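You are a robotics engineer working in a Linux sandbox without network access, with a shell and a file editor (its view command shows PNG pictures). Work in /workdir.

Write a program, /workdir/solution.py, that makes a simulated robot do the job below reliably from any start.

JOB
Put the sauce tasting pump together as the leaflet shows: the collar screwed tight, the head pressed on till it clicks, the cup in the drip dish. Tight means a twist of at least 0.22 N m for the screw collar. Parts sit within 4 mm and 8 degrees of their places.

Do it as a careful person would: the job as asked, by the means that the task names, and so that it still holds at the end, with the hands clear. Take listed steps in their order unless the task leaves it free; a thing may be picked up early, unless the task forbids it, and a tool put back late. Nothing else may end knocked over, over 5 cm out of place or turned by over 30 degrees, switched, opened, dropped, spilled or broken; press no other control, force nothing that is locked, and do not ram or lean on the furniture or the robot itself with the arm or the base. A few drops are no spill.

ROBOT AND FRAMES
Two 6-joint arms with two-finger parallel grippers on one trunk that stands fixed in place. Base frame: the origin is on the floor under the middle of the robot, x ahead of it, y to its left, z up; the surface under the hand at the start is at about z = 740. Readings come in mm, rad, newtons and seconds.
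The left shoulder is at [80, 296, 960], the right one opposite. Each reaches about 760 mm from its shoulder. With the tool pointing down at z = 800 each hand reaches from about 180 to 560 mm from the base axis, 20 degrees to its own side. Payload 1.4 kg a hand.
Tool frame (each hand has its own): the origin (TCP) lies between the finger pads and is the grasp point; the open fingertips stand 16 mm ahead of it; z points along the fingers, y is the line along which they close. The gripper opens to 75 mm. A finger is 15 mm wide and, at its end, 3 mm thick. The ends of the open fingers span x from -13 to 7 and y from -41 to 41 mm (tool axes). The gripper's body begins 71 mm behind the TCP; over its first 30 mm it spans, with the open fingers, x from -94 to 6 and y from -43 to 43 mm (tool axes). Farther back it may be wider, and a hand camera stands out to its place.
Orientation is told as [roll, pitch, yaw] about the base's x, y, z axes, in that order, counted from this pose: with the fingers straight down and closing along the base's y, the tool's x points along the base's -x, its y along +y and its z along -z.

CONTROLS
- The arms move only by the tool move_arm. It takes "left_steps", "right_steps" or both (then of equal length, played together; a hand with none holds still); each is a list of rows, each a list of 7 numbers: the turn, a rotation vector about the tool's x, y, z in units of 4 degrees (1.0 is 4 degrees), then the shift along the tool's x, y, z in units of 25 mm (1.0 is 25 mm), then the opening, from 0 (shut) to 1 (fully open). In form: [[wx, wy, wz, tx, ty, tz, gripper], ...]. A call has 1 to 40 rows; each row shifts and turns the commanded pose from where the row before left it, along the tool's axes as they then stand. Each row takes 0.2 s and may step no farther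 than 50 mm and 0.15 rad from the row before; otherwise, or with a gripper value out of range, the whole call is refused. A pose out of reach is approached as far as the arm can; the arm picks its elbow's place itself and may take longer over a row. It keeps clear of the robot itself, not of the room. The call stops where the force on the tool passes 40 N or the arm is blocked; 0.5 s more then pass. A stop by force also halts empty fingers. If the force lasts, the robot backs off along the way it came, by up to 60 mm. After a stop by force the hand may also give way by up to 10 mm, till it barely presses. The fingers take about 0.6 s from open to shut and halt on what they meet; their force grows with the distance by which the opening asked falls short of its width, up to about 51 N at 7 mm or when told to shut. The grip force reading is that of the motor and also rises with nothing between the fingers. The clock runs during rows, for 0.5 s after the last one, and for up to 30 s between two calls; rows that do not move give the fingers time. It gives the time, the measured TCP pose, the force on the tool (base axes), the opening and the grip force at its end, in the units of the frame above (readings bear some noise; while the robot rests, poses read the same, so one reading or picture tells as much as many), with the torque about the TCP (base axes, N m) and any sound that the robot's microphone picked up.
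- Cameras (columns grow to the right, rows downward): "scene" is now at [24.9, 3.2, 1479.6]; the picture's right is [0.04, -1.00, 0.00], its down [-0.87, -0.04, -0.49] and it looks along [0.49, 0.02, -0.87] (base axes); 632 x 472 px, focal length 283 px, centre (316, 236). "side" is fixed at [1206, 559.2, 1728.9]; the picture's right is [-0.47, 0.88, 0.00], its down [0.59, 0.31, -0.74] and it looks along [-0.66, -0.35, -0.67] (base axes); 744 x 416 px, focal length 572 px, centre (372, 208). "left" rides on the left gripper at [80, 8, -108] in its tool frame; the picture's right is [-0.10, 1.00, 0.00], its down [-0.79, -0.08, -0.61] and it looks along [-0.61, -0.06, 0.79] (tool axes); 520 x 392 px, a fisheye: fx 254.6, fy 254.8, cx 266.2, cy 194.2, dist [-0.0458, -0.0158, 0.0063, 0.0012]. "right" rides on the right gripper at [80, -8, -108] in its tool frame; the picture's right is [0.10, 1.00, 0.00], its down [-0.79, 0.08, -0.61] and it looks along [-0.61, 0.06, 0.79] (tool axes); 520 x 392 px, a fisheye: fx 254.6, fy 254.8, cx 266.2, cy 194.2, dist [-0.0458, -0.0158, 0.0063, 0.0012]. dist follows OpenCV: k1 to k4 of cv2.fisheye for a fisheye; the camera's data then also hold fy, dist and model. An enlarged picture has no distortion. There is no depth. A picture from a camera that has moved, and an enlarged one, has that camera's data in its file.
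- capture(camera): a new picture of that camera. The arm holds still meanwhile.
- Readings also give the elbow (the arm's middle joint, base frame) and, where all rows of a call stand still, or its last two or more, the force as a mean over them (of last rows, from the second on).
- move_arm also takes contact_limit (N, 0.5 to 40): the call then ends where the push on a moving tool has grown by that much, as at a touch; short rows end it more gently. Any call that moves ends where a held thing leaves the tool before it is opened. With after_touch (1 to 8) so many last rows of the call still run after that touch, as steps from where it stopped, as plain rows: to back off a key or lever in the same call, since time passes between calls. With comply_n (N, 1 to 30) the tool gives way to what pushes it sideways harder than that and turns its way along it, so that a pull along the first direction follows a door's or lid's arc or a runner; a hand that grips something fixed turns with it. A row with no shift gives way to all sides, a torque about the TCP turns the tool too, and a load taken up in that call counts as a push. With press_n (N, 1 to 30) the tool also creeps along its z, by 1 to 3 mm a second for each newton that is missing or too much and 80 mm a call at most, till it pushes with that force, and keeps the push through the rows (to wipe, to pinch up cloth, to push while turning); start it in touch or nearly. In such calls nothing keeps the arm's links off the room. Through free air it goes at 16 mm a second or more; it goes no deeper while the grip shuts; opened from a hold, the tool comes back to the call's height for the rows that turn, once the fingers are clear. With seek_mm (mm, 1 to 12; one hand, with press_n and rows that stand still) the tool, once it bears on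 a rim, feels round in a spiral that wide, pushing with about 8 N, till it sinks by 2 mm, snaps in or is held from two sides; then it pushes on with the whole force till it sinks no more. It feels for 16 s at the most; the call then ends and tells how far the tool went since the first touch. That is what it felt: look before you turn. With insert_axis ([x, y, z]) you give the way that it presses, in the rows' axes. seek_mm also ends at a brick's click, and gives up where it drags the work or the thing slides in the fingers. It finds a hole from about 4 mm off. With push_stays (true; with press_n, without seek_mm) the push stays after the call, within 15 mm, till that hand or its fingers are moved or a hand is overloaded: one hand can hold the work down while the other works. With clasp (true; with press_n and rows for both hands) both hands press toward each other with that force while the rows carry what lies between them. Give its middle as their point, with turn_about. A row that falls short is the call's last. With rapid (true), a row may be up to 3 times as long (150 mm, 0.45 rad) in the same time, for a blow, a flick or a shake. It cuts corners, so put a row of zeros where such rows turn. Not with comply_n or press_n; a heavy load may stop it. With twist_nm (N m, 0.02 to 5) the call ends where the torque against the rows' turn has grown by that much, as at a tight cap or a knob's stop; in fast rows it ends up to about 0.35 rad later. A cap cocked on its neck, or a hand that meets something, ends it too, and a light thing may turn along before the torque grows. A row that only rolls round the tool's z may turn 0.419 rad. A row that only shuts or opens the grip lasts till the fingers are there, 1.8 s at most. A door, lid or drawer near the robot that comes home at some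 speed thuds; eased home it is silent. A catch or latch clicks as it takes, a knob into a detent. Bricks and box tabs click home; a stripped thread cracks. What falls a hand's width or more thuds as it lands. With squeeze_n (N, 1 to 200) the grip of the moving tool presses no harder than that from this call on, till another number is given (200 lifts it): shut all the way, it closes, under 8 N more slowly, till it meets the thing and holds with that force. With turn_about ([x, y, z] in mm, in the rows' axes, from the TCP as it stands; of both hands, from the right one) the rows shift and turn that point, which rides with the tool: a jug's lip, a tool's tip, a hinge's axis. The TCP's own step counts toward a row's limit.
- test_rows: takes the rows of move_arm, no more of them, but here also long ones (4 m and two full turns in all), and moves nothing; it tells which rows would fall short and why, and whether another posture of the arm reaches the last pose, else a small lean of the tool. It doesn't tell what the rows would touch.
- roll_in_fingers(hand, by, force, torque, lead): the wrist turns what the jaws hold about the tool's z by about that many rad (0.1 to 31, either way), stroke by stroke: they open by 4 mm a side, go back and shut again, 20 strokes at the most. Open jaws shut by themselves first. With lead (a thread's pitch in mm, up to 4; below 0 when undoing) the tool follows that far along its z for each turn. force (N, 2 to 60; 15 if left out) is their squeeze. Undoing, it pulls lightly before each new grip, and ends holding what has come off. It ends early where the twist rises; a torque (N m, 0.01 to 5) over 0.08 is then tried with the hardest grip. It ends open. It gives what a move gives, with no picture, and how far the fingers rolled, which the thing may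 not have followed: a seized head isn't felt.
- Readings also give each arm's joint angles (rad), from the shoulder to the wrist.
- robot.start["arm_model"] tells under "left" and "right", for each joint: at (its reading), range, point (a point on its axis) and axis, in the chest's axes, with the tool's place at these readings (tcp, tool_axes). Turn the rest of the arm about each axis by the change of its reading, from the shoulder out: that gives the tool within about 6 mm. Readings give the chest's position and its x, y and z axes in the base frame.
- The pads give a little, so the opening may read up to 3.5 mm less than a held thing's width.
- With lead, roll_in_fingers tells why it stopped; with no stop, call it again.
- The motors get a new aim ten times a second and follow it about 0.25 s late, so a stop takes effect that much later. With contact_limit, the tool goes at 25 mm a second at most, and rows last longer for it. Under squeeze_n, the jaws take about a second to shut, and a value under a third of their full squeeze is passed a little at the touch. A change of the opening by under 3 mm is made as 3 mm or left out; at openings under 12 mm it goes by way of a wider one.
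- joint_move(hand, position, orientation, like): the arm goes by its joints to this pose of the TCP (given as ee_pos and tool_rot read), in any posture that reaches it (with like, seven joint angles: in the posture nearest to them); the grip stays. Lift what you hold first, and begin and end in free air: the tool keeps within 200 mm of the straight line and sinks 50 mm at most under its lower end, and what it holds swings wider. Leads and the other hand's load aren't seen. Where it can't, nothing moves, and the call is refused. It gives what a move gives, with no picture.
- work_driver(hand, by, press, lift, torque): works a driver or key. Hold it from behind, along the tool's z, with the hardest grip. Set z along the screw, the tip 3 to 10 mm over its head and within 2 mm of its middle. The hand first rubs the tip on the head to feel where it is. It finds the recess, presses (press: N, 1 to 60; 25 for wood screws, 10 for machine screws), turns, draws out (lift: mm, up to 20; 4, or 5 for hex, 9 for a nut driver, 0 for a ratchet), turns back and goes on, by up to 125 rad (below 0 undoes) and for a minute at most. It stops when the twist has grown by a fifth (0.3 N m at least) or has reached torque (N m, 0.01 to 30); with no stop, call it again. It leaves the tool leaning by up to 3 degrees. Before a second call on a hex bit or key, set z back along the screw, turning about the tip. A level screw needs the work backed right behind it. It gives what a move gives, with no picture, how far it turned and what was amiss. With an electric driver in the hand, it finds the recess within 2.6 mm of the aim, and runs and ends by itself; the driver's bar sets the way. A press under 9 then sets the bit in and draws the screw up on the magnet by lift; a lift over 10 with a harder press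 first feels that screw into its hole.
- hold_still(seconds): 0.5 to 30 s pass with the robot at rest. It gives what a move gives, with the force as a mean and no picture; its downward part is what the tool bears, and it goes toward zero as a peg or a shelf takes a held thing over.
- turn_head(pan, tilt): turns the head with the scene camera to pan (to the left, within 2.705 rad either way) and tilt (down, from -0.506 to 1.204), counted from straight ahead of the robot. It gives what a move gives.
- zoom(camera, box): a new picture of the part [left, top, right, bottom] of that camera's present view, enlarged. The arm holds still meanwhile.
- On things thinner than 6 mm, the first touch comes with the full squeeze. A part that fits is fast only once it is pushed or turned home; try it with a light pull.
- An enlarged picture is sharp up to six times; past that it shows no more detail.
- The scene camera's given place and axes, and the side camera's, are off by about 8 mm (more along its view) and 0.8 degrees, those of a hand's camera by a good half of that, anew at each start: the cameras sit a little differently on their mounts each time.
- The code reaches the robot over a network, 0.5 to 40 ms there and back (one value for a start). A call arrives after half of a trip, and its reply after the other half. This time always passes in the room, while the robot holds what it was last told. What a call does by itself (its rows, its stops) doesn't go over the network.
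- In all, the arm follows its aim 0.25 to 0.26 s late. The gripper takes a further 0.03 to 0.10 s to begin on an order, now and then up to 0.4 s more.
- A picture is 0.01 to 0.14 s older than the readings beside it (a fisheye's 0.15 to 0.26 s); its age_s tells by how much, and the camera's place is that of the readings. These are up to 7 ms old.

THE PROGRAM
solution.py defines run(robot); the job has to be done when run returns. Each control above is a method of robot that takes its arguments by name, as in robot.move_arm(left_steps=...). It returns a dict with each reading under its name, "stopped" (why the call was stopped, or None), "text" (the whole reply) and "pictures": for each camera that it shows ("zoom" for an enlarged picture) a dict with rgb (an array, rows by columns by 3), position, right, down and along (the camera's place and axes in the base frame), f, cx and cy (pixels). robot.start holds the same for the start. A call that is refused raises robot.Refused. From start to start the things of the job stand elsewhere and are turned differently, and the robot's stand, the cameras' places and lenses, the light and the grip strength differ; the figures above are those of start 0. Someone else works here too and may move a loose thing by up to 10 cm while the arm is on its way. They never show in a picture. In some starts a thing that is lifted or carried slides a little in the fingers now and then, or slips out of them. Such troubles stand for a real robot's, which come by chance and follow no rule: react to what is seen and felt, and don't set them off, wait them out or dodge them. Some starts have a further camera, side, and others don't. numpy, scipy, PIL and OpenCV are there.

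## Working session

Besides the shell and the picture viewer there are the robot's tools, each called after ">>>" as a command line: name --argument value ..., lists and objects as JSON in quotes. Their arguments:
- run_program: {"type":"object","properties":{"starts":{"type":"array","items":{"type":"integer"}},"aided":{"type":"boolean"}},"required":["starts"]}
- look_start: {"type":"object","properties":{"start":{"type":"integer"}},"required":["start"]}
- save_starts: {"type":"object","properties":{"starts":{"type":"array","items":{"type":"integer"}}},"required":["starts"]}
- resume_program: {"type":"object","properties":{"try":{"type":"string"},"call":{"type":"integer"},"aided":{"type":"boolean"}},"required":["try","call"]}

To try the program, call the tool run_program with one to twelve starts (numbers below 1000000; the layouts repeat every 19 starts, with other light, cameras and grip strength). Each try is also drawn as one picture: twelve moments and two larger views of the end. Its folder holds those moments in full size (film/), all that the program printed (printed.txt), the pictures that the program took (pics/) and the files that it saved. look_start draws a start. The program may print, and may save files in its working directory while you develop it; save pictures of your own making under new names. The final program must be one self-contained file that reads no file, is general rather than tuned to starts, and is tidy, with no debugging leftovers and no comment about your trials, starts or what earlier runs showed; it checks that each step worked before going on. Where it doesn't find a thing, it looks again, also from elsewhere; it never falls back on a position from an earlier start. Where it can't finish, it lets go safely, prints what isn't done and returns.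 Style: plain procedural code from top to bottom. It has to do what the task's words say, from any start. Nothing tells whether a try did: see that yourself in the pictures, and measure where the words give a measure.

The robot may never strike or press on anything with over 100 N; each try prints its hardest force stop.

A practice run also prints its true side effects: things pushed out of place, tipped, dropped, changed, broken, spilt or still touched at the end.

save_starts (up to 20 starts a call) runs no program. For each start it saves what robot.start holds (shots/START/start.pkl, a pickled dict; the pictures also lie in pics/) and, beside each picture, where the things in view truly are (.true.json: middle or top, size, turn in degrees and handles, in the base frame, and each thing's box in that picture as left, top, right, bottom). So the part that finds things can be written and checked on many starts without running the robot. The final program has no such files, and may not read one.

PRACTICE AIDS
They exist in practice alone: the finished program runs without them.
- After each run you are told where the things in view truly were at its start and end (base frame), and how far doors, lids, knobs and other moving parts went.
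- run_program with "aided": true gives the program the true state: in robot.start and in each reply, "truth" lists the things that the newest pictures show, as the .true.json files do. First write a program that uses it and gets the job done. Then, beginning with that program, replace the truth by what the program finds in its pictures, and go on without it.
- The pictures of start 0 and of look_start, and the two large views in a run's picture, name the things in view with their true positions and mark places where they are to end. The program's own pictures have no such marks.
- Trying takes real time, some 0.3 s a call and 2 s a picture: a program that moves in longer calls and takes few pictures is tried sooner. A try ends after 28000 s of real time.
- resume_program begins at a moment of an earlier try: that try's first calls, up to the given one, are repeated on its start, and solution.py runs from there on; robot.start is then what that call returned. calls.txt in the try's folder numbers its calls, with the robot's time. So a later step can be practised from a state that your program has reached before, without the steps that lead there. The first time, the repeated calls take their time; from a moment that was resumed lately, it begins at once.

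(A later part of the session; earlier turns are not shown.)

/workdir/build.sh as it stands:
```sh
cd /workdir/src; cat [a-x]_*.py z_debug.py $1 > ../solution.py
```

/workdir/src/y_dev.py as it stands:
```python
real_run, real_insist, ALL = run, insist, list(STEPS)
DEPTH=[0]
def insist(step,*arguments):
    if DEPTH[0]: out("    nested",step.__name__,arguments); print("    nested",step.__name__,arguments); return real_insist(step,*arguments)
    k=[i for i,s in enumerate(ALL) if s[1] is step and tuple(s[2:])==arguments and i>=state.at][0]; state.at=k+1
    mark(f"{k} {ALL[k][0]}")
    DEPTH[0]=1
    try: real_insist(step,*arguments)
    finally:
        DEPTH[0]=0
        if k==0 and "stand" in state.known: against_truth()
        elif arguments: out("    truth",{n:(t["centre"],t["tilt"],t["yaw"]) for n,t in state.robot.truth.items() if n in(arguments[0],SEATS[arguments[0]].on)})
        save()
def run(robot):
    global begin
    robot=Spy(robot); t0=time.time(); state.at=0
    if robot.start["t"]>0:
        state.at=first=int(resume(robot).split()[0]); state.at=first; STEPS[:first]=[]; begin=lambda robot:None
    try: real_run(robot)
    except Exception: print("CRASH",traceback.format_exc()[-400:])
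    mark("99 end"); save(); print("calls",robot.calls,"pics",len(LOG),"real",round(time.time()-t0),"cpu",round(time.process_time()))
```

```bash
cd /workdir; cp -r src bak/046; sh build.sh y_dev.py; python -c "import ast;ast.parse(open('solution.py').read())"; cat src/k_job.py src/i_hand.py
```

```text
# ---------------------------------------------------------------- the job

def recover():
    """After a mishap: takes the push out of the arms, lifts a part that is still held, and frees the empty hands."""
    for name, hand in list(state.held.items()):
        with suppress(Trouble):
            relax(hand)
            if name in state.fitted or (name == "head" and state.clicked):
                let_go(name)
            elif still_held(name):
                lift_clear(name)
            else:
                fell_on_seat = over_seat(name)
                forget(name)
                state.fallen.add(name)
                if fell_on_seat:
                    assume(name, seat_of(name), spread(3, 3, 3, 5))
    for hand in SIDE:
        if hand not in state.held.values():
            with suppress(Trouble):
                relax(hand)
                if state.squeezing[hand]:
                    loosen_grip(hand)
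                if norm(joints_now(hand) - PARKED) > 0.2:
                    withdraw(hand, 50)


def insist(step, *arguments):
    """Carries out a step, and again after a mishap."""
    for tries_left in reversed(range(20 if step is install else 4)):
        try:
            return step(*arguments)
        except Trouble as trouble:
            note("TROUBLE", trouble)
            recover()
            if not tries_left:
                raise GivenUp(trouble)


def put_aside(name):
    """Sets a held part down on a free stretch of the table, in one of its usual rests or else as it hangs."""
    for rest in [rest for rest in RESTS[name] if rest[2] != -1] + [rest_with(name, pose_of(name)[2, :3])]:
        with suppress(NoWay):
            return set_down(name, np.vstack([turned_copies(name, place) for place in free_places(name, [rest])[:300]]))
    raise Trouble(f"the {name} cannot be put down")


def move_aside(name):
    """Takes a part to a free stretch of the table, if a hand can get at it."""
    if name not in state.held:
        if name not in state.known:
            check_table(name)
        plan = best_carry(name, picks(name, pose_of(name)), free_places(name, RESTS[name])[:100], 15)
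        if not plan:
            return
        close_on(name, plan)
        lift_clear(name)
    put_aside(name)


def make_room(name):
    """After several failures: puts a part down, and moves what may have been in its way."""
    if name in state.held:
        put_aside(name)
    if over_seat(name):
        return
    if name == "collar":
        with suppress(GivenUp):
            insist(straighten, "barrel")
    check_table(name)
    balls = part_balls(name, pose_of(name))
    for other in [other for other in SEATS if other in state.known and other not in (name, *state.fitted)]:
        theirs = [(pose_of(other) @ T, half, corner) for T, half, corner in HULLS[other]]
        if distance_to(theirs, balls[:, :3], balls[:, 3]) < 12:
            insist(move_aside, other)


def secure_ball():
    """Moves the ball to the open table if it lies so near the board's edge that a jolt would send it rolling."""
    if "ball" not in state.held:
        check_table("barrel")
        if "ball" not in state.known or middle_of("ball")[2] < TABLE + 10 or ground_height(middle_of("ball") + 11 * RADIAL).all():
            return
    move_aside("ball")


def start_over(name):
    """Finds the part that has gone from beneath this one, and fits both again."""
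    beneath, state.tries = BENEATH[name], 0
    forget(beneath)
    state.fitted.remove(beneath)
    state.fallen.add(beneath)
    for step, part in ((check_table, beneath), (move_aside, name), (install, beneath), (install, name)):
        insist(step, part)


def install(name):
    """Gets a part from wherever it is into its seat, and sees that it sits there."""
    state.tries += 1
    if state.tries % 3 == 0:
        make_room(name)
    seated = is_seated(name)
    if not seated:
        if name not in state.held:
            fetch(name)
        fit_part(name)
    if state.tries > 1 and name in BENEATH and not inspect(BENEATH[name]):
        return start_over(name)
    if not (seated or is_seated(name)):
        raise Trouble(f"the {name} does not sit right")
    state.fitted.append(name)
    state.tries = 0
    if name in ("jar", "barrel", "dish", "cup"):
        settle_upright(name, seat_of(name)[2, 3])


def line_up_spout():
    """Sets the head and the cup straight till the cup is seen to need no more of it."""
    for _ in range(3):
        straighten("head")
        if not straighten("cup"):
            break


def begin(robot):
    state.robot, state.lenses = robot, robot.start["pictures"]
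    state.known, state.doubt = {}, np.zeros((SLOTS["leaflet"][-1] + 1,) * 2)
    state.joints, state.width, state.aim, state.grip = {}, {}, {}, {hand: 1.0 for hand in SIDE}
    state.rest, state.mistaken, state.last_seen, state.fallen = {}, [], {}, set()
    state.squeezing = {hand: False for hand in SIDE}
    state.held, state.finder, state.fitted, state.failed, state.clicked, state.tries = {}, {}, [], [], False, 0
    for hand in SIDE:
        assume(hand, ERROR_MEANS.copy(), np.diag(ERROR_SIZES ** 2))
    take_reply(robot.start)


STEPS = [("the look round", survey),
         ("the jar in the stand", install, "jar"),
         ("the ball kept from rolling", secure_ball),
         ("the barrel in the jar", install, "barrel"),
         ("the ball in the barrel", install, "ball"),
         ("the spring in the barrel", install, "spring"),
         ("the piston in the barrel", install, "piston"),
         ("the barrel in the middle of the jar", straighten, "barrel"),
         ("the collar on the jar", install, "collar"),
         ("the collar screwed tight", screw_collar),
         ("the head clicked on", install, "head"),
         ("the head upright", straighten, "head"),
         ("the dish in its frame", install, "dish"),
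         ("the cup in the dish", install, "cup"),
         ("the spout over the cup", line_up_spout)]


def run(robot):
    begin(robot)
    for k, (label, step, *arguments) in enumerate(STEPS):
        try:
            insist(step, *arguments)
        except Exception as trouble:
            note("FAILED", traceback.format_exc())
            print(f"Not done: {label} ({trouble})")
            if step in (survey, install, screw_collar):
                print("Not begun:", "; ".join(later[0] for later in STEPS[k + 1:]) or "nothing")
                break
    for release in (put_aside, let_go):
        for name in list(state.held):
            with suppress(Trouble):
                release(name)
    for hand in [*SIDE] * 2:
        with suppress(Trouble):
            travel(hand, PARKED)


# ---------------------------------------------------------------- taking and setting down

def slip_allowance(name):
    """How a held part may have slid in the fingers since it was seen."""
    root = lever(spot(state.known[name]) - [0, 0, 8]) * [1 * DEG, 4 * DEG, 2 * DEG, 2, 0.5, 2]
    return root @ root.T


def follow_slide(view, name):
    """Tries how a held part may have slid and swung in the fingers, and takes over what fits the view clearly better."""
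    tool = apparent(view, state.held[name])
    turn = np.kron(np.eye(2), tool[:3, :3])
    cov = 2 * turn @ slip_allowance(name) @ turn.T + spread(0.3, 0.3, 0.3, 0.3)
    slips = [shift(*(slide * way + 8 * UP)) @ spin("y", swing * DEG) @ shift(z=-8) for slide in range(0, 29, 7)
             for way in (UP, -tool[2, :3] * [1, 0, 1]) for swing in (0, -12, 12, -24, 24, -36, 36)]
    fits = [sight(view, name, tool @ slip @ state.known[name], cov) for slip in slips[7:]]
    best = max(fits, key=lambda fit: fit.quality * min(fit.share + 0.7, 1))
    note("slide", best.quality, fits[0].quality, motion_between(state.known[name], inv(tool) @ best.T) / ([DEG] * 3 + [1] * 3))
    if best.quality > max(fits[0].quality, good_fit(name)) + 0.1:
        state.known[name] = inv(tool) @ best.T
        loosen(name, 3 * slip_allowance(name))
    return recognise(view, name, slip_allowance(name))


def still_held(name):
    """Whether a part is seen or felt between the fingers."""
    hand = state.held[name]
    if state.width[hand] < min(state.hold.least - 1, 4):
        return False
    view = photograph(hand, middle_of(name), size_of(name) + 22)
    if recognise(view, name, slip_allowance(name), strict=0.1) or follow_slide(view, name):
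        return True
    command("hold_still", seconds=2)
    return state.width[hand] > 4


def close_on(name, plan):
    """Closes the fingers on a part by the planned grasp, looking at it on the way down."""
    hand, state.hold = plan.hand, plan.hold
    set_fingers(hand, plan.hold.opening)
    travel(OTHER[hand], PARKED)
    travel(hand, solve_joints(hand, shift(z=LIFT) @ pose_of(name) @ plan.grasp))
    look_about(hand, middle_of(name), name)
    for height in (LIFT, 35, 14):
        reach(hand, shift(z=height) @ pose_of(name) @ plan.grasp, 1.0)
        view = photograph(hand, middle_of(name), size_of(name) + 10 + height / 3)
        lenience = 0.06 * (height < LIFT) + 0.02 * np.clip(state.tries - 2, 0, 5)
        if recognise(view, name, nudge_allowance(name, height / 20), strict=-lenience) is False:
            if not over_seat(name):
                point = middle_of(name)
                state.mistaken.append((name, state.rest.get(name)))
                forget(name)
                locate(name, [photograph(hand, point, 130)])
            raise Trouble(f"the {name} is not where it was")
        if pick_costs(name, hand, plan.hold, (pose_of(name) @ plan.grasp)[None], obstacles()) > 2 * HOPELESS:
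            raise Trouble(f"the fingers have no room at the {name}")
    reach(hand, shift(z=12) @ pose_of(name) @ plan.grasp)
    missing = lower(hand, pose_of(name) @ plan.grasp)
    note("take: missing", missing, "lag", lag(hand)[3:])
    if missing > 4 + (name == "ball"):
        raise Trouble(f"the fingers do not get down to the {name}")
    if -lag(hand)[5] > 5:
        shove(hand, -0.6 * lag(hand))
    elif missing < -1.5:
        reach(hand, pose_of(name) @ plan.grasp, 1.0)
    recognise(photograph(hand, middle_of(name), size_of(name) + 10), name)
    set_fingers(hand, 0, plan.hold.squeeze)
    note("width", state.width[hand], "force", state.reply[hand + "_grip_force"])
    if not plan.hold.least < state.width[hand] < plan.hold.width + 3:
        raise Trouble(f"the fingers missed the {name}")
    held = inv(tool_now(hand)) @ pose_of(name)
    note("grasp off", motion_between(EYE, held @ plan.grasp) / ([DEG] * 3 + [1] * 3))
    state.held[name] = hand
    state.fallen.discard(name)
    assume(name, shift(y=-spot(held @ plan.grasp)[1]) @ held, np.zeros((6, 6)))
    loosen(name, slip_allowance(name) + spread(1.5, 1.5, 0.3, 0.3, [0, 0, 8] - spot(held)))


def over_seat(name):
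    return name in state.known and norm((middle_of(name) - spot(seat_of(name), *MIDDLES[name]))[:2]) < 25


def lift_clear(name):
    """Lifts a held part clear of the table, or of its seat."""
    to_hover = seat_of(name)[2, 3] + SEATS[name].fall + SEATS[name].entry + HOVER - pose_of(name)[2, 3]
    rise(state.held[name], max(to_hover if over_seat(name) else TABLE + LIFT + 20 - middle_of(name)[2], 5))


def loosen_grip(hand):
    set_fingers(hand, max(state.width[hand] + RELEASE, state.hold.width + RELEASE - 1, 14))


def let_go(name):
    hand, T = state.held[name], pose_of(name)
    relax(hand)
    loosen_grip(hand)
    forget(name)
    assume(name, T, spread(2, 2, 2, 2, T[:3, :3] @ MIDDLES[name]))
    withdraw(hand, 50)


def easiest_goal(name, goals, entry):
    """The one of these poses to which the hand can bring its part most easily as it holds it now."""
    hand = state.held[name]
    costs = seating_costs(name, hand, state.hold, goals @ inv(state.known[name]), entry, obstacles())
    note("goal cost", costs.min())
    if costs.min() > HOPELESS:
        raise NoWay(f"the {name} lies badly in the fingers")
    return goals[costs.argmin()]


def hover(name, goals, entry):
    """Brings a held part high over the easiest of these poses and sees how it lies in the fingers. Returns that pose."""
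    hand, goal = state.held[name], easiest_goal(name, goals, entry)
    q = solve_joints(hand, shift(z=entry + HOVER + np.array([24, 12, 0])) @ goal @ inv(state.known[name]))
    easy = (joint_slack(hand, q) > 0.03) & (clearance(hand, q, hand_balls(state.width[hand]), obstacles(), PARKED) > 12)
    travel(OTHER[hand], PARKED)
    travel(hand, q[np.argmax([*easy[:2], True])])
    if not still_held(name):
        raise Trouble(f"the {name} slipped away")
    return easiest_goal(name, goal[None], entry)


def set_down(name, places):
    """Puts a held part on the table at one of these places."""
    hand, goal = state.held[name], hover(name, places, 15)
    reach(hand, shift(z=15) @ goal @ inv(state.known[name]))
    lower(hand, shift(z=-4) @ goal @ inv(state.known[name]))
    let_go(name)
    state.finder[name] = "scene"
    if not recognise(photograph(hand, middle_of(name), size_of(name) + 25), name, nudge_allowance(name, 4)):
        forget(name)


def fetch(name):
    """Gets a part into a hand that can fit it, by way of another place on the table if need be."""
    for _ in range(4):
        if over_seat(name) and not maybe_askew(name):
            park()
        else:
            check_table(name)
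        plan, direct = plan_carry(name)
        note("plan", plan.hand, direct, plan.cost, plan.hold.width, np.degrees(np.arccos(-(pose_of(name) @ plan.grasp)[2, 2])))
        state.failed.append((name, plan.hand, pose_of(name) @ plan.grasp))
        close_on(name, plan)
        lift_clear(name)
        if not still_held(name):
            raise Trouble(f"the {name} slipped away")
        if direct:
            return
        set_down(name, turned_copies(name, plan.goal))
    raise Trouble(f"the {name} cannot be turned to suit its seat")


# ---------------------------------------------------------------- fitting

def find_again(view, name, allowance):
    return recognise(view, name, allowance) or recognise(view, name, 16 * allowance, strict=0.05)


def watch(name, cameras, point):
    """Measures by sight how a held part stands to the things that it goes onto.

    If the second camera does not bear out what the first makes of the part, they try it the other way round.
    """
    views, marks, seen = [photograph(camera, point, 70) for camera in cameras], LANDMARKS.get(name, [SEATS[name].on]), set()
    for view in views:
        for mark in marks:
            look = find_again if mark == marks[0] and mark not in seen else recognise
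            if look(view, mark, None if mark in seen else nudge_allowance(mark, 0.5)):
                seen.add(mark)
    known, doubt, outcomes = state.known, state.doubt, []
    for first, second in (views, views[::-1]):
        state.known, state.doubt = dict(known), doubt.copy()
        found = find_again(first, name, slip_allowance(name))
        confirmed = recognise(second, name) if found else find_again(second, name, slip_allowance(name))
        outcomes.append((bool(found) + bool(confirmed), state.known, state.doubt))
        if not found or confirmed is not False:
            break
    sightings, state.known, state.doubt = max(outcomes, key=lambda outcome: outcome[0])
    return sightings and seen


def tool_over_seat(name, turn, height):
    """The tool's pose that holds a part so high over its place of release; the collar starts over the piston's stem."""
    T = shift(z=SEATS[name].fall + height) @ seat_of(name) @ turn
    if name == "collar" and height > 20:
        T[:2, 3] = spot(pose_of("piston"), z=66)[:2]
    return T @ inv(state.known[name])


def post_observer(name, turn, point):
    """Brings the free hand's camera to where it sees a point from the side. Returns the cameras that look on."""
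    hand = state.held[name]
    own = unit((point - spot(camera_now(hand))) * [1, 1, 0])
    directions = carry(spin("z", np.radians([55, 90, 125, -55, -90, -125])), [own - 0.5 * UP])[:, 0]
    coming = [solve_joints(hand, tool_over_seat(name, turn, h)) for h in (SEATS[name].entry / 2, -STROKE * (name == "head"))]
    with suppress(NoWay):
        look_from(OTHER[hand], point, directions, 170, 20, coming)
        return hand, OTHER[hand]
    return hand, "scene"


def press_head():
    """Pushes the head straight down till it clicks; the soft arm pushes the harder the farther its aim is ahead."""
    hand = state.held["head"]
    set_fingers(hand, 0, 199)
    start = tool_now(hand)
    while not state.clicked and -lag(hand)[5] < 120 and state.reply[hand + "_contact_force"][2] < 36:
        motion, trail = 0.9 * way_to(hand, shift(z=tool_now(hand)[2, 3] - start[2, 3]) @ start), lag(hand)
        shove(hand, motion + 5 * (trail / -trail[5] if -trail[5] > 14 else np.r_[0, 0, 0, -UP]))
    note("press", lag(hand)[3:], state.reply[hand + "_contact_force"], state.clicked)
    for _ in range(8):
        if norm(lag(hand)[3:]) > 5:
            shove(hand, -0.6 * lag(hand))
    if not state.clicked:
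        raise Trouble("the head does not click")


def line_up(name, turn, cameras, point, heights):
    """Holds a part at these heights in turn till both cameras see it right over its seat."""
    hand = state.held[name]
    for k, height in enumerate(heights):
        reach(hand, tool_over_seat(name, turn, height), 0.5)
        if not watch(name, cameras, point):
            raise Trouble(f"the {name} cannot be lined up with the {SEATS[name].on}")
        off = motion_between(pose_of(name), tool_over_seat(name, turn, height) @ state.known[name])
        note("off", off / ([DEG] * 3 + [1] * 3))
        if k and norm(off[3:5]) < 0.7 and norm(off[:3]) < 2 * DEG:
            break
    reach(hand, tool_over_seat(name, turn, heights[-1] - 1), 0.4)


def fit_part(name):
    """Brings a held part over its seat, lines it up by sight, lowers it till it bears and lets go."""
    hand, place = state.held[name], SEATS[name]
    if name == "collar":
        assume("piston", seat_of("piston"), spread(2, 2, 1, 1.5))
    turn = inv(shift(z=place.fall) @ seat_of(name)) @ hover(name, release_poses(name), place.entry)
    mouth = spot(seat_of(name)) + (place.fall + place.entry) * UP
    cameras = post_observer(name, turn, mouth + 10 * UP)
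    line_up(name, turn, cameras, mouth + 10 * UP, place.entry + np.array([HOVER, 7, 5, 5, 5]))
    if name == "collar":
        if lower(hand, tool_over_seat(name, turn, 21)) > 1:
            raise Trouble("the collar does not pass over the piston's stem")
        line_up(name, turn, cameras, spot(seat_of(name), z=15), (14, 11, 11))
    if name == "cup":
        line_up(name, turn, cameras, mouth, (3, 3, 3))
    lower(hand, tool_over_seat(name, turn, -place.sink))
    note("fit: lag", lag(hand)[3:])
    watch(name, cameras, mouth if place.fall or name == "head" else mouth - 0.3 * place.entry * UP)
    off = motion_between(shift(z=place.fall) @ seat_of(name) @ turn, pose_of(name))
    note("fit: off", off / ([DEG] * 3 + [1] * 3))
    if off[5] > {"head": 12.5, "ball": 6, "spring": 10}.get(name, place.slack + 1) or norm(off[3:5]) > 7:
        raise Trouble(f"the {name} is stuck short of its seat")
    if name == "head":
        press_head()
    let_go(name)


def inspect(name, *others):
    """Looks at a fitted part and at what it sits on from two sides, or down the barrel. Returns whether it is there."""
    base, sightings, sunk = "collar" if name == "head" else SEATS[name].on, 0, SEATS[name].fall > 0
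    loosen(base, nudge_allowance(base, 3 if sunk else 0.7))
    for attempt, hand in enumerate([*SIDE] * 2):
        point = spot(pose_of(base), z=105) if sunk or name == "barrel" else middle_of(name)
        direction = (0, 0, -1) if sunk else (0.7 - 0.25 * attempt * (attempt > 1), -0.7 * SIDE[hand], -0.7)
        with suppress(NoWay):
            if sunk:
                travel(OTHER[hand], PARKED)
            look_from(hand, point, [direction], 150 if sunk else 190)
            view = photograph(hand, point, 35 if sunk else 60 if name == "barrel" else 85)
            recognise(view, base)
            if sunk:
                assume(name, seat_of(name), spread(2, 30, 1.2, 1.5))
                sightings += bool(recognise(view, name, strict=0.3 if name == "ball" else 0.08))
            else:
                seen = recognise(view, name) or recognise(view, name, spread(5, 5, 4, 8))
                sightings += bool(seen and (name == "cup" or colour_share(view, name, apparent(view, name)) > 0.35))
            for other in others:
                recognise(view, other)
        if sightings == 2 - sunk:
            break
    return sightings > 0


def is_seated(name):
    """Whether a part is seen to sit right; the head is on once it has clicked."""
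    if name in state.held or not over_seat(name):
        return False
    if name == "head" and state.clicked:
        return True
    if not inspect(name):
        forget(name)
        return False
    off, place = inv(seat_of(name)) @ pose_of(name), SEATS[name]
    note("in seat", motion_between(EYE, off) / ([DEG] * 3 + [1] * 3))
    return (name != "head" and abs(spot(off, *MIDDLES[name])[2] - MIDDLES[name][2]) < place.slack
            and norm(spot(off)[:2]) < (2 + 0.5 * state.tries if name == "collar" else 7) and off[2, 2] > np.cos(place.lean))


def straight_pose(name):
    """Where a fitted part would stand in the very middle of its seat, the head upright with its spout to the dish."""
    T = pose_of(name)
    if name == "head":
        return axes(np.r_[spot(pose_of("collar"))[:2], T[2, 3]], -pose_of("stand")[:3, 0], UP)
    height = 100 if name == "barrel" else 0
    return shift(*(spot(seat_of(name), z=height) - spot(T, z=height))[:2]) @ T


def straighten(name):
    """Slides the barrel or the cup to the middle of its seat, or sets the head straight. Returns whether it had to."""
    limit = {"barrel": 1.2, "cup": 2.6, "head": 2.0}[name]
    for attempt in range(4):
        loosen(name, nudge_allowance(name, 2) + spread(2 * (name == "head"), 0, 0, 0))
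        if not inspect(name):
            assume(name, seat_of(name), spread(3, 3, 3, 2))
            raise Trouble(f"the {name} is no longer in its place")
        goal = straight_pose(name)
        off = motion_between(pose_of(name), goal)
        note("misplaced", name, off / ([DEG] * 3 + [1] * 3))
        if max(norm(off[3:]), norm(off[:3]) / (2 * DEG)) < limit * (1 + 0.25 * attempt):
            return attempt > 0
        plan = best_carry(name, picks(name, pose_of(name)), goal[None], 0)
        if not plan:
            raise Trouble(f"no hand can set the {name} straight")
        plan.grasp = shift(z=2.5 * (name == "barrel")) @ plan.grasp
        close_on(name, plan)
        for lift in (2, -1):
            recognise(photograph(plan.hand, middle_of(name), size_of(name) + 22), name, strict=0.1)
            reach(plan.hand, shift(z=lift * (name != "head")) @ straight_pose(name) @ inv(state.known[name]), 0.4)
        let_go(name)
    raise Trouble(f"the {name} does not stay straight")
```

>>> run_program --starts '[188,189,190,191,192,193,194,195,196,197]'

```text
start 188: the program ran to its end; ended at 1673 s after 1683 calls; force stops 0; side effects: none; picture: runs/056_start188/film.png
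truly, at the start (base frame, mm): square pump jar middle [330.0, -150.0, 792.0], turned 25.0 degrees; pump barrel middle [277.0, 470.0, 753.0], turned -84.0 degrees; valve ball middle [495.0, 174.0, 746.0], turned 154.0 degrees; pump spring middle [255.0, 174.0, 758.0], turned -118.0 degrees; pump piston middle [263.0, 89.0, 773.0], turned -158.0 degrees; drip dish middle [249.0, -12.0, 748.0], turned 43.0 degrees; tasting cup middle [476.0, -274.0, 758.0], turned 71.0 degrees; screw collar middle [561.0, -195.0, 754.0], turned -118.0 degrees; pump head middle [394.0, 204.0, 762.0], turned 32.0 degrees; pump stand middle [408.0, 50.0, 760.0], turned -90.0 degrees; drying board middle [381.0, 310.0, 767.0], turned -88.0 degrees; pump leaflet middle [614.0, 290.0, 873.0], turned -90.0 degrees
truly, at the end (base frame, mm): square pump jar middle [440.0, 49.0, 802.0], turned 90.0 degrees; pump barrel middle [440.0, 49.0, 813.0], turned 73.0 degrees; valve ball middle [440.0, 49.0, 815.0], turned -152.0 degrees; pump spring middle [440.0, 49.0, 832.0], turned -33.0 degrees; pump piston middle [439.0, 49.0, 884.0], turned 164.0 degrees; drip dish middle [369.0, 51.0, 758.0], turned -90.0 degrees; tasting cup middle [369.0, 50.0, 772.0], turned 104.0 degrees; screw collar middle [440.0, 49.0, 858.0], turned -84.0 degrees; pump head middle [409.0, 49.0, 919.0], turned -90.0 degrees; drying board middle [381.0, 310.0, 767.0], turned -88.0 degrees; pump leaflet middle [614.0, 290.0, 873.0], turned -90.0 degrees
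calls 1683 pics 264 real 1240 cpu 160

start 189: the program ran to its end; ended at 1629 s after 1558 calls; force stops 0; side effects: none; picture: runs/056_start189/film.png
truly, at the start (base frame, mm): square pump jar middle [407.0, -136.0, 792.0], turned 163.0 degrees; pump barrel middle [342.0, 504.0, 753.0], turned 46.0 degrees; valve ball middle [474.0, 386.0, 746.0], turned 180.0 degrees; pump spring middle [326.0, 186.0, 758.0], turned -97.0 degrees; pump piston middle [406.0, 271.0, 781.0], turned -44.0 degrees; drip dish middle [597.0, -138.0, 748.0], turned -172.0 degrees; tasting cup middle [282.0, -71.0, 758.0], turned -96.0 degrees; screw collar middle [469.0, -249.0, 754.0], turned -18.0 degrees; pump head middle [249.0, 81.0, 756.0], turned 40.0 degrees; drying board middle [384.0, 342.0, 767.0], turned -87.0 degrees; pump stand middle [408.0, 50.0, 760.0], turned -90.0 degrees; pump leaflet middle [599.0, 189.0, 873.0], turned -90.0 degrees
truly, at the end (base frame, mm): square pump jar middle [440.0, 49.0, 802.0], turned 180.0 degrees; pump barrel middle [441.0, 50.0, 813.0], turned -40.0 degrees; valve ball middle [441.0, 50.0, 815.0], turned 78.0 degrees; pump spring middle [442.0, 49.0, 832.0], turned -68.0 degrees; pump piston middle [441.0, 49.0, 883.0], turned 31.0 degrees; drip dish middle [369.0, 50.0, 758.0], turned -90.0 degrees; tasting cup middle [369.0, 50.0, 772.0], turned 87.0 degrees; screw collar middle [440.0, 49.0, 858.0], turned 92.0 degrees; pump head middle [412.0, 49.0, 920.0], turned -90.0 degrees; drying board middle [384.0, 342.0, 767.0], turned -87.0 degrees; pump leaflet middle [599.0, 189.0, 873.0], turned -90.0 degrees
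calls 1558 pics 277 real 1281 cpu 190

start 190: the program ran to its end; ended at 1581 s after 1492 calls; force stops 0; side effects: none; picture: runs/056_start190/film.png
truly, at the start (base frame, mm): square pump jar middle [346.0, -279.0, 792.0], turned 164.0 degrees; pump barrel middle [432.0, 206.0, 761.0], turned 148.0 degrees; valve ball middle [296.0, 395.0, 746.0], turned 151.0 degrees; pump spring middle [536.0, 251.0, 758.0], turned 106.0 degrees; pump piston middle [346.0, 345.0, 781.0], turned -146.0 degrees; drip dish middle [320.0, 47.0, 748.0], turned 77.0 degrees; tasting cup middle [528.0, -211.0, 758.0], turned -43.0 degrees; screw collar middle [654.0, -68.0, 754.0], turned -55.0 degrees; pump head middle [322.0, 196.0, 762.0], turned -109.0 degrees; drying board middle [420.0, 295.0, 767.0], turned -90.0 degrees; pump stand middle [458.0, 50.0, 760.0], turned -90.0 degrees; pump leaflet middle [668.0, 262.0, 873.0], turned -91.0 degrees
truly, at the end (base frame, mm): square pump jar middle [490.0, 50.0, 802.0], turned 89.0 degrees; pump barrel middle [491.0, 50.0, 813.0], turned 89.0 degrees; valve ball middle [491.0, 50.0, 815.0], turned 73.0 degrees; pump spring middle [491.0, 49.0, 832.0], turned 115.0 degrees; pump piston middle [489.0, 49.0, 884.0], turned -165.0 degrees; drip dish middle [418.0, 50.0, 758.0], turned 90.0 degrees; tasting cup middle [419.0, 51.0, 772.0], turned -145.0 degrees; screw collar middle [490.0, 50.0, 858.0], turned -51.0 degrees; pump head middle [458.0, 49.0, 919.0], turned -90.0 degrees; drying board middle [420.0, 295.0, 767.0], turned -90.0 degrees; pump leaflet middle [668.0, 262.0, 873.0], turned -91.0 degrees
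calls 1492 pics 257 real 1193 cpu 156

start 191: the program ran to its end; ended at 555 s after 669 calls; force stops 0; side effects: none; picture: runs/056_start191/film.png
truly, at the start (base frame, mm): square pump jar middle [462.0, -265.0, 792.0], turned 147.0 degrees; pump barrel middle [315.0, 197.0, 761.0], turned 48.0 degrees; valve ball middle [229.0, 81.0, 754.0], turned -109.0 degrees; pump spring middle [449.0, 135.0, 758.0], turned 19.0 degrees; pump piston middle [468.0, 27.0, 773.0], turned -121.0 degrees; drip dish middle [309.0, -334.0, 748.0], turned -25.0 degrees; tasting cup middle [542.0, -381.0, 758.0], turned 57.0 degrees; screw collar middle [570.0, -296.0, 754.0], turned 153.0 degrees; pump head middle [439.0, 338.0, 756.0], turned -174.0 degrees; pump stand middle [408.0, -100.0, 760.0], turned -90.0 degrees; drying board middle [311.0, 136.0, 767.0], turned -87.0 degrees; pump leaflet middle [614.0, 140.0, 873.0], turned -90.0 degrees
truly, at the end (base frame, mm): square pump jar middle [439.0, -101.0, 802.0], turned 180.0 degrees; pump barrel middle [440.0, -100.0, 813.0], turned 69.0 degrees; valve ball middle [226.0, 82.0, 746.0], turned -90.0 degrees; pump spring middle [449.0, 135.0, 758.0], turned 19.0 degrees; pump piston middle [468.0, 27.0, 773.0], turned -121.0 degrees; drip dish middle [309.0, -334.0, 748.0], turned -25.0 degrees; tasting cup middle [542.0, -381.0, 758.0], turned 57.0 degrees; screw collar middle [570.0, -296.0, 754.0], turned 153.0 degrees; pump head middle [439.0, 338.0, 756.0], turned -174.0 degrees
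    221 TROUBLE the left arm was stopped: stopped in row 4 (left hand): the held thing left the tool; the commanded pose is now the measured one
    405 TROUBLE no hand can get at the ball
    418 TROUBLE no hand can get at the ball
    434 TROUBLE no hand can get at the ball
    447 TROUBLE no hand can get at the ball
    460 TROUBLE no hand can get at the ball
    475 TROUBLE no hand can get at the ball
    488 TROUBLE no hand can get at the ball
    501 TROUBLE no hand can get at the ball
    516 TROUBLE no hand can get at the ball
    529 TROUBLE no hand can get at the ball
    542 TROUBLE no hand can get at the ball
    557 TROUBLE no hand can get at the ball
    570 TROUBLE no hand can get at the ball
    583 TROUBLE no hand can get at the ball
    599 TROUBLE no hand can get at the ball
    613 TROUBLE no hand can get at the ball
    626 TROUBLE no hand can get at the ball
    641 TROUBLE no hand can get at the ball
    654 TROUBLE no hand can get at the ball
    667 TROUBLE no hand can get at the ball
Not done: the ball in the barrel (no hand can get at the ball)
Not begun: the spring in the barrel; the piston in the barrel; the barrel in the middle of the jar; the collar on the jar; the collar screwed tight; the head clicked on; the head upright; the dish in its frame; the cup in the dish; the spout over the cup
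calls 669 pics 320 real 714 cpu 174

start 192: the program ran to its end; ended at 1260 s after 1218 calls; force stops 0; side effects: none; picture: runs/056_start192/film.png
truly, at the start (base frame, mm): square pump jar middle [520.0, -61.0, 792.0], turned -114.0 degrees; pump barrel middle [410.0, 337.0, 753.0], turned -166.0 degrees; valve ball middle [249.0, 118.0, 746.0], turned -176.0 degrees; pump spring middle [209.0, 487.0, 758.0], turned -11.0 degrees; pump piston middle [244.0, -49.0, 773.0], turned 104.0 degrees; drip dish middle [233.0, -149.0, 748.0], turned 48.0 degrees; tasting cup middle [458.0, -203.0, 758.0], turned 176.0 degrees; screw collar middle [218.0, -265.0, 754.0], turned 87.0 degrees; pump head middle [401.0, 166.0, 756.0], turned 92.0 degrees; pump stand middle [358.0, 50.0, 760.0], turned -90.0 degrees; drying board middle [250.0, 277.0, 767.0], turned -98.0 degrees; pump leaflet middle [564.0, 290.0, 873.0], turned -90.0 degrees
truly, at the end (base frame, mm): square pump jar middle [388.0, 51.0, 802.0], turned -97.0 degrees; pump barrel middle [390.0, 57.0, 814.0], turned 108.0 degrees; valve ball middle [390.0, 57.0, 817.0], turned -145.0 degrees; pump spring middle [389.0, 56.0, 833.0], turned -165.0 degrees; pump piston middle [388.0, 50.0, 884.0], turned 98.0 degrees; drip dish middle [233.0, -149.0, 748.0], turned 48.0 degrees; tasting cup middle [458.0, -203.0, 758.0], turned 176.0 degrees; screw collar middle [388.0, 51.0, 867.0], turned -4.0 degrees; pump head middle [401.0, 166.0, 756.0], turned 92.0 degrees; pump leaflet middle [564.0, 290.0, 873.0], turned -90.0 degrees; drying board middle [250.0, 277.0, 767.0], turned -98.0 degrees
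    635 TROUBLE the spring is stuck short of its seat
    1124 TROUBLE the collar binds before it is down
    1156 TROUBLE the collar binds before it is down
    1185 TROUBLE the collar binds before it is down
    1212 TROUBLE the collar binds before it is down
Not done: the collar screwed tight (the collar binds before it is down)
Not begun: the head clicked on; the head upright; the dish in its frame; the cup in the dish; the spout over the cup
calls 1218 pics 208 real 965 cpu 145

start 193: the program ran to its end; ended at 1693 s after 1651 calls; force stops 0; side effects: none; picture: runs/056_start193/film.png
truly, at the start (base frame, mm): square pump jar middle [296.0, -77.0, 792.0], turned -36.0 degrees; pump barrel middle [411.0, 504.0, 753.0], turned -155.0 degrees; valve ball middle [226.0, 472.0, 746.0], turned 168.0 degrees; pump spring middle [314.0, 353.0, 766.0], turned -106.0 degrees; pump piston middle [311.0, 410.0, 781.0], turned 123.0 degrees; drip dish middle [272.0, -262.0, 748.0], turned 41.0 degrees; tasting cup middle [467.0, -91.0, 758.0], turned 171.0 degrees; screw collar middle [186.0, -115.0, 754.0], turned -21.0 degrees; pump head middle [407.0, 215.0, 756.0], turned -92.0 degrees; drying board middle [320.0, 345.0, 767.0], turned -90.0 degrees; pump stand middle [358.0, 100.0, 760.0], turned -90.0 degrees; pump leaflet middle [564.0, 340.0, 873.0], turned -90.0 degrees
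truly, at the end (base frame, mm): square pump jar middle [390.0, 99.0, 802.0], turned 0.0 degrees; pump barrel middle [390.0, 100.0, 813.0], turned 103.0 degrees; valve ball middle [390.0, 100.0, 815.0], turned -86.0 degrees; pump spring middle [389.0, 100.0, 832.0], turned -107.0 degrees; pump piston middle [390.0, 99.0, 883.0], turned 12.0 degrees; drip dish middle [318.0, 100.0, 758.0], turned 89.0 degrees; tasting cup middle [319.0, 100.0, 772.0], turned 95.0 degrees; screw collar middle [390.0, 99.0, 858.0], turned -94.0 degrees; pump head middle [362.0, 99.0, 920.0], turned -89.0 degrees; drying board middle [320.0, 345.0, 767.0], turned -90.0 degrees; pump leaflet middle [564.0, 340.0, 873.0], turned -90.0 degrees
    862 TROUBLE the collar is not where it was
calls 1651 pics 282 real 1273 cpu 165

start 194: the program ran to its end; ended at 1981 s after 1902 calls; force stops 0; side effects: none; picture: runs/056_start194/film.png
truly, at the start (base frame, mm): square pump jar middle [392.0, -282.0, 792.0], turned -96.0 degrees; pump barrel middle [456.0, 363.0, 753.0], turned -52.0 degrees; valve ball middle [312.0, 212.0, 754.0], turned -180.0 degrees; pump spring middle [299.0, -50.0, 758.0], turned -125.0 degrees; pump piston middle [351.0, 282.0, 773.0], turned -75.0 degrees; drip dish middle [533.0, -527.0, 748.0], turned -105.0 degrees; tasting cup middle [392.0, -476.0, 758.0], turned 7.0 degrees; screw collar middle [304.0, -111.0, 754.0], turned -90.0 degrees; pump head middle [343.0, 96.0, 764.0], turned 63.0 degrees; drying board middle [385.0, 123.0, 767.0], turned -91.0 degrees; pump stand middle [458.0, -100.0, 760.0], turned -90.0 degrees; pump leaflet middle [662.0, 113.0, 873.0], turned -91.0 degrees
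truly, at the end (base frame, mm): square pump jar middle [491.0, -99.0, 802.0], turned -90.0 degrees; pump barrel middle [491.0, -99.0, 813.0], turned 112.0 degrees; valve ball middle [491.0, -99.0, 815.0], turned -85.0 degrees; pump spring middle [491.0, -99.0, 832.0], turned -108.0 degrees; pump piston middle [489.0, -99.0, 884.0], turned -67.0 degrees; drip dish middle [418.0, -101.0, 758.0], turned -90.0 degrees; tasting cup middle [418.0, -101.0, 772.0], turned 86.0 degrees; screw collar middle [491.0, -99.0, 858.0], turned 157.0 degrees; pump head middle [459.0, -99.0, 919.0], turned -90.0 degrees
    405 TROUBLE the fingers have no room at the ball
calls 1902 pics 301 real 1412 cpu 185

start 195: the program ran to its end; ended at 1638 s after 1614 calls; force stops 0; side effects: none; picture: runs/056_start195/film.png
truly, at the start (base frame, mm): square pump jar middle [504.0, -321.0, 792.0], turned -172.0 degrees; pump barrel middle [204.0, -10.0, 753.0], turned 5.0 degrees; valve ball middle [364.0, 215.0, 754.0], turned -62.0 degrees; pump spring middle [227.0, 211.0, 758.0], turned 143.0 degrees; pump piston middle [346.0, 344.0, 773.0], turned -109.0 degrees; drip dish middle [195.0, -384.0, 748.0], turned 134.0 degrees; tasting cup middle [467.0, -440.0, 758.0], turned 178.0 degrees; screw collar middle [268.0, -234.0, 754.0], turned 171.0 degrees; pump head middle [383.0, 92.0, 764.0], turned -67.0 degrees; drying board middle [356.0, 143.0, 767.0], turned -91.0 degrees; pump stand middle [358.0, -100.0, 760.0], turned -90.0 degrees; pump leaflet middle [567.0, 144.0, 873.0], turned -92.0 degrees
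truly, at the end (base frame, mm): square pump jar middle [391.0, -99.0, 802.0], turned 180.0 degrees; pump barrel middle [391.0, -100.0, 813.0], turned 99.0 degrees; valve ball middle [391.0, -100.0, 815.0], turned -155.0 degrees; pump spring middle [391.0, -100.0, 832.0], turned 32.0 degrees; pump piston middle [391.0, -99.0, 883.0], turned 115.0 degrees; drip dish middle [319.0, -100.0, 758.0], turned -90.0 degrees; tasting cup middle [318.0, -98.0, 772.0], turned -136.0 degrees; screw collar middle [391.0, -99.0, 858.0], turned -17.0 degrees; pump head middle [362.0, -99.0, 920.0], turned -90.0 degrees
    96 TROUBLE the jar is not where it was
calls 1614 pics 292 real 1270 cpu 187

start 196: the program ran to its end; ended at 2411 s after 2261 calls; force stops 0; side effects: none; picture: runs/056_start196/film.png
truly, at the start (base frame, mm): square pump jar middle [512.0, -207.0, 792.0], turned -15.0 degrees; pump barrel middle [291.0, 120.0, 761.0], turned -95.0 degrees; valve ball middle [237.0, 65.0, 746.0], turned -50.0 degrees; pump spring middle [486.0, 113.0, 758.0], turned 91.0 degrees; pump piston middle [464.0, 58.0, 773.0], turned -92.0 degrees; drip dish middle [438.0, -391.0, 748.0], turned -38.0 degrees; tasting cup middle [408.0, -230.0, 758.0], turned 15.0 degrees; screw collar middle [305.0, -270.0, 754.0], turned 129.0 degrees; pump head middle [362.0, 299.0, 762.0], turned -139.0 degrees; pump stand middle [408.0, -50.0, 760.0], turned -90.0 degrees; drying board middle [370.0, 195.0, 767.0], turned -90.0 degrees; pump leaflet middle [613.0, 171.0, 873.0], turned -91.0 degrees
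truly, at the end (base frame, mm): square pump jar middle [439.0, -49.0, 802.0], turned 0.0 degrees; pump barrel middle [439.0, -49.0, 813.0], turned 114.0 degrees; valve ball middle [439.0, -49.0, 815.0], turned -142.0 degrees; pump spring middle [440.0, -49.0, 832.0], turned 60.0 degrees; pump piston middle [438.0, -49.0, 884.0], turned -134.0 degrees; drip dish middle [369.0, -50.0, 758.0], turned 90.0 degrees; tasting cup middle [370.0, -49.0, 772.0], turned -154.0 degrees; screw collar middle [439.0, -49.0, 858.0], turned -180.0 degrees; pump head middle [407.0, -49.0, 919.0], turned -90.0 degrees; drying board middle [370.0, 195.0, 767.0], turned -90.0 degrees; pump leaflet middle [613.0, 171.0, 873.0], turned -91.0 degrees
    187 TROUBLE the jar is stuck short of its seat
    1120 TROUBLE the barrel does not stay straight
    1617 TROUBLE the head lies badly in the fingers
    1622 TROUBLE the head lies badly in the fingers
calls 2261 pics 376 real 1710 cpu 301

start 197: the program ran to its end; ended at 1639 s after 1602 calls; force stops 0; side effects: none; picture: runs/056_start197/film.png
truly, at the start (base frame, mm): square pump jar middle [295.0, -86.0, 792.0], turned 113.0 degrees; pump barrel middle [432.0, 223.0, 761.0], turned 104.0 degrees; valve ball middle [240.0, 76.0, 746.0], turned -46.0 degrees; pump spring middle [258.0, 134.0, 758.0], turned -17.0 degrees; pump piston middle [404.0, 317.0, 781.0], turned -92.0 degrees; drip dish middle [387.0, -211.0, 748.0], turned 68.0 degrees; tasting cup middle [554.0, -213.0, 758.0], turned 137.0 degrees; screw collar middle [560.0, -62.0, 754.0], turned 166.0 degrees; pump head middle [318.0, 493.0, 756.0], turned -143.0 degrees; drying board middle [389.0, 269.0, 767.0], turned -82.0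 degrees; pump leaflet middle [614.0, 290.0, 873.0], turned -90.0 degrees; pump stand middle [408.0, 50.0, 760.0], turned -90.0 degrees
truly, at the end (base frame, mm): square pump jar middle [440.0, 50.0, 802.0], turned 179.0 degrees; pump barrel middle [440.0, 50.0, 813.0], turned 141.0 degrees; valve ball middle [440.0, 50.0, 815.0], turned -104.0 degrees; pump spring middle [441.0, 50.0, 832.0], turned 96.0 degrees; pump piston middle [441.0, 50.0, 883.0], turned -170.0 degrees; drip dish middle [369.0, 49.0, 758.0], turned 90.0 degrees; tasting cup middle [370.0, 51.0, 772.0], turned 168.0 degrees; screw collar middle [440.0, 50.0, 858.0], turned 169.0 degrees; pump head middle [412.0, 50.0, 920.0], turned -91.0 degrees; drying board middle [389.0, 269.0, 767.0], turned -82.0 degrees; pump leaflet middle [614.0, 290.0, 873.0], turned -90.0 degrees
    1156 TROUBLE the left hand met something
calls 1602 pics 262 real 1252 cpu 169
```

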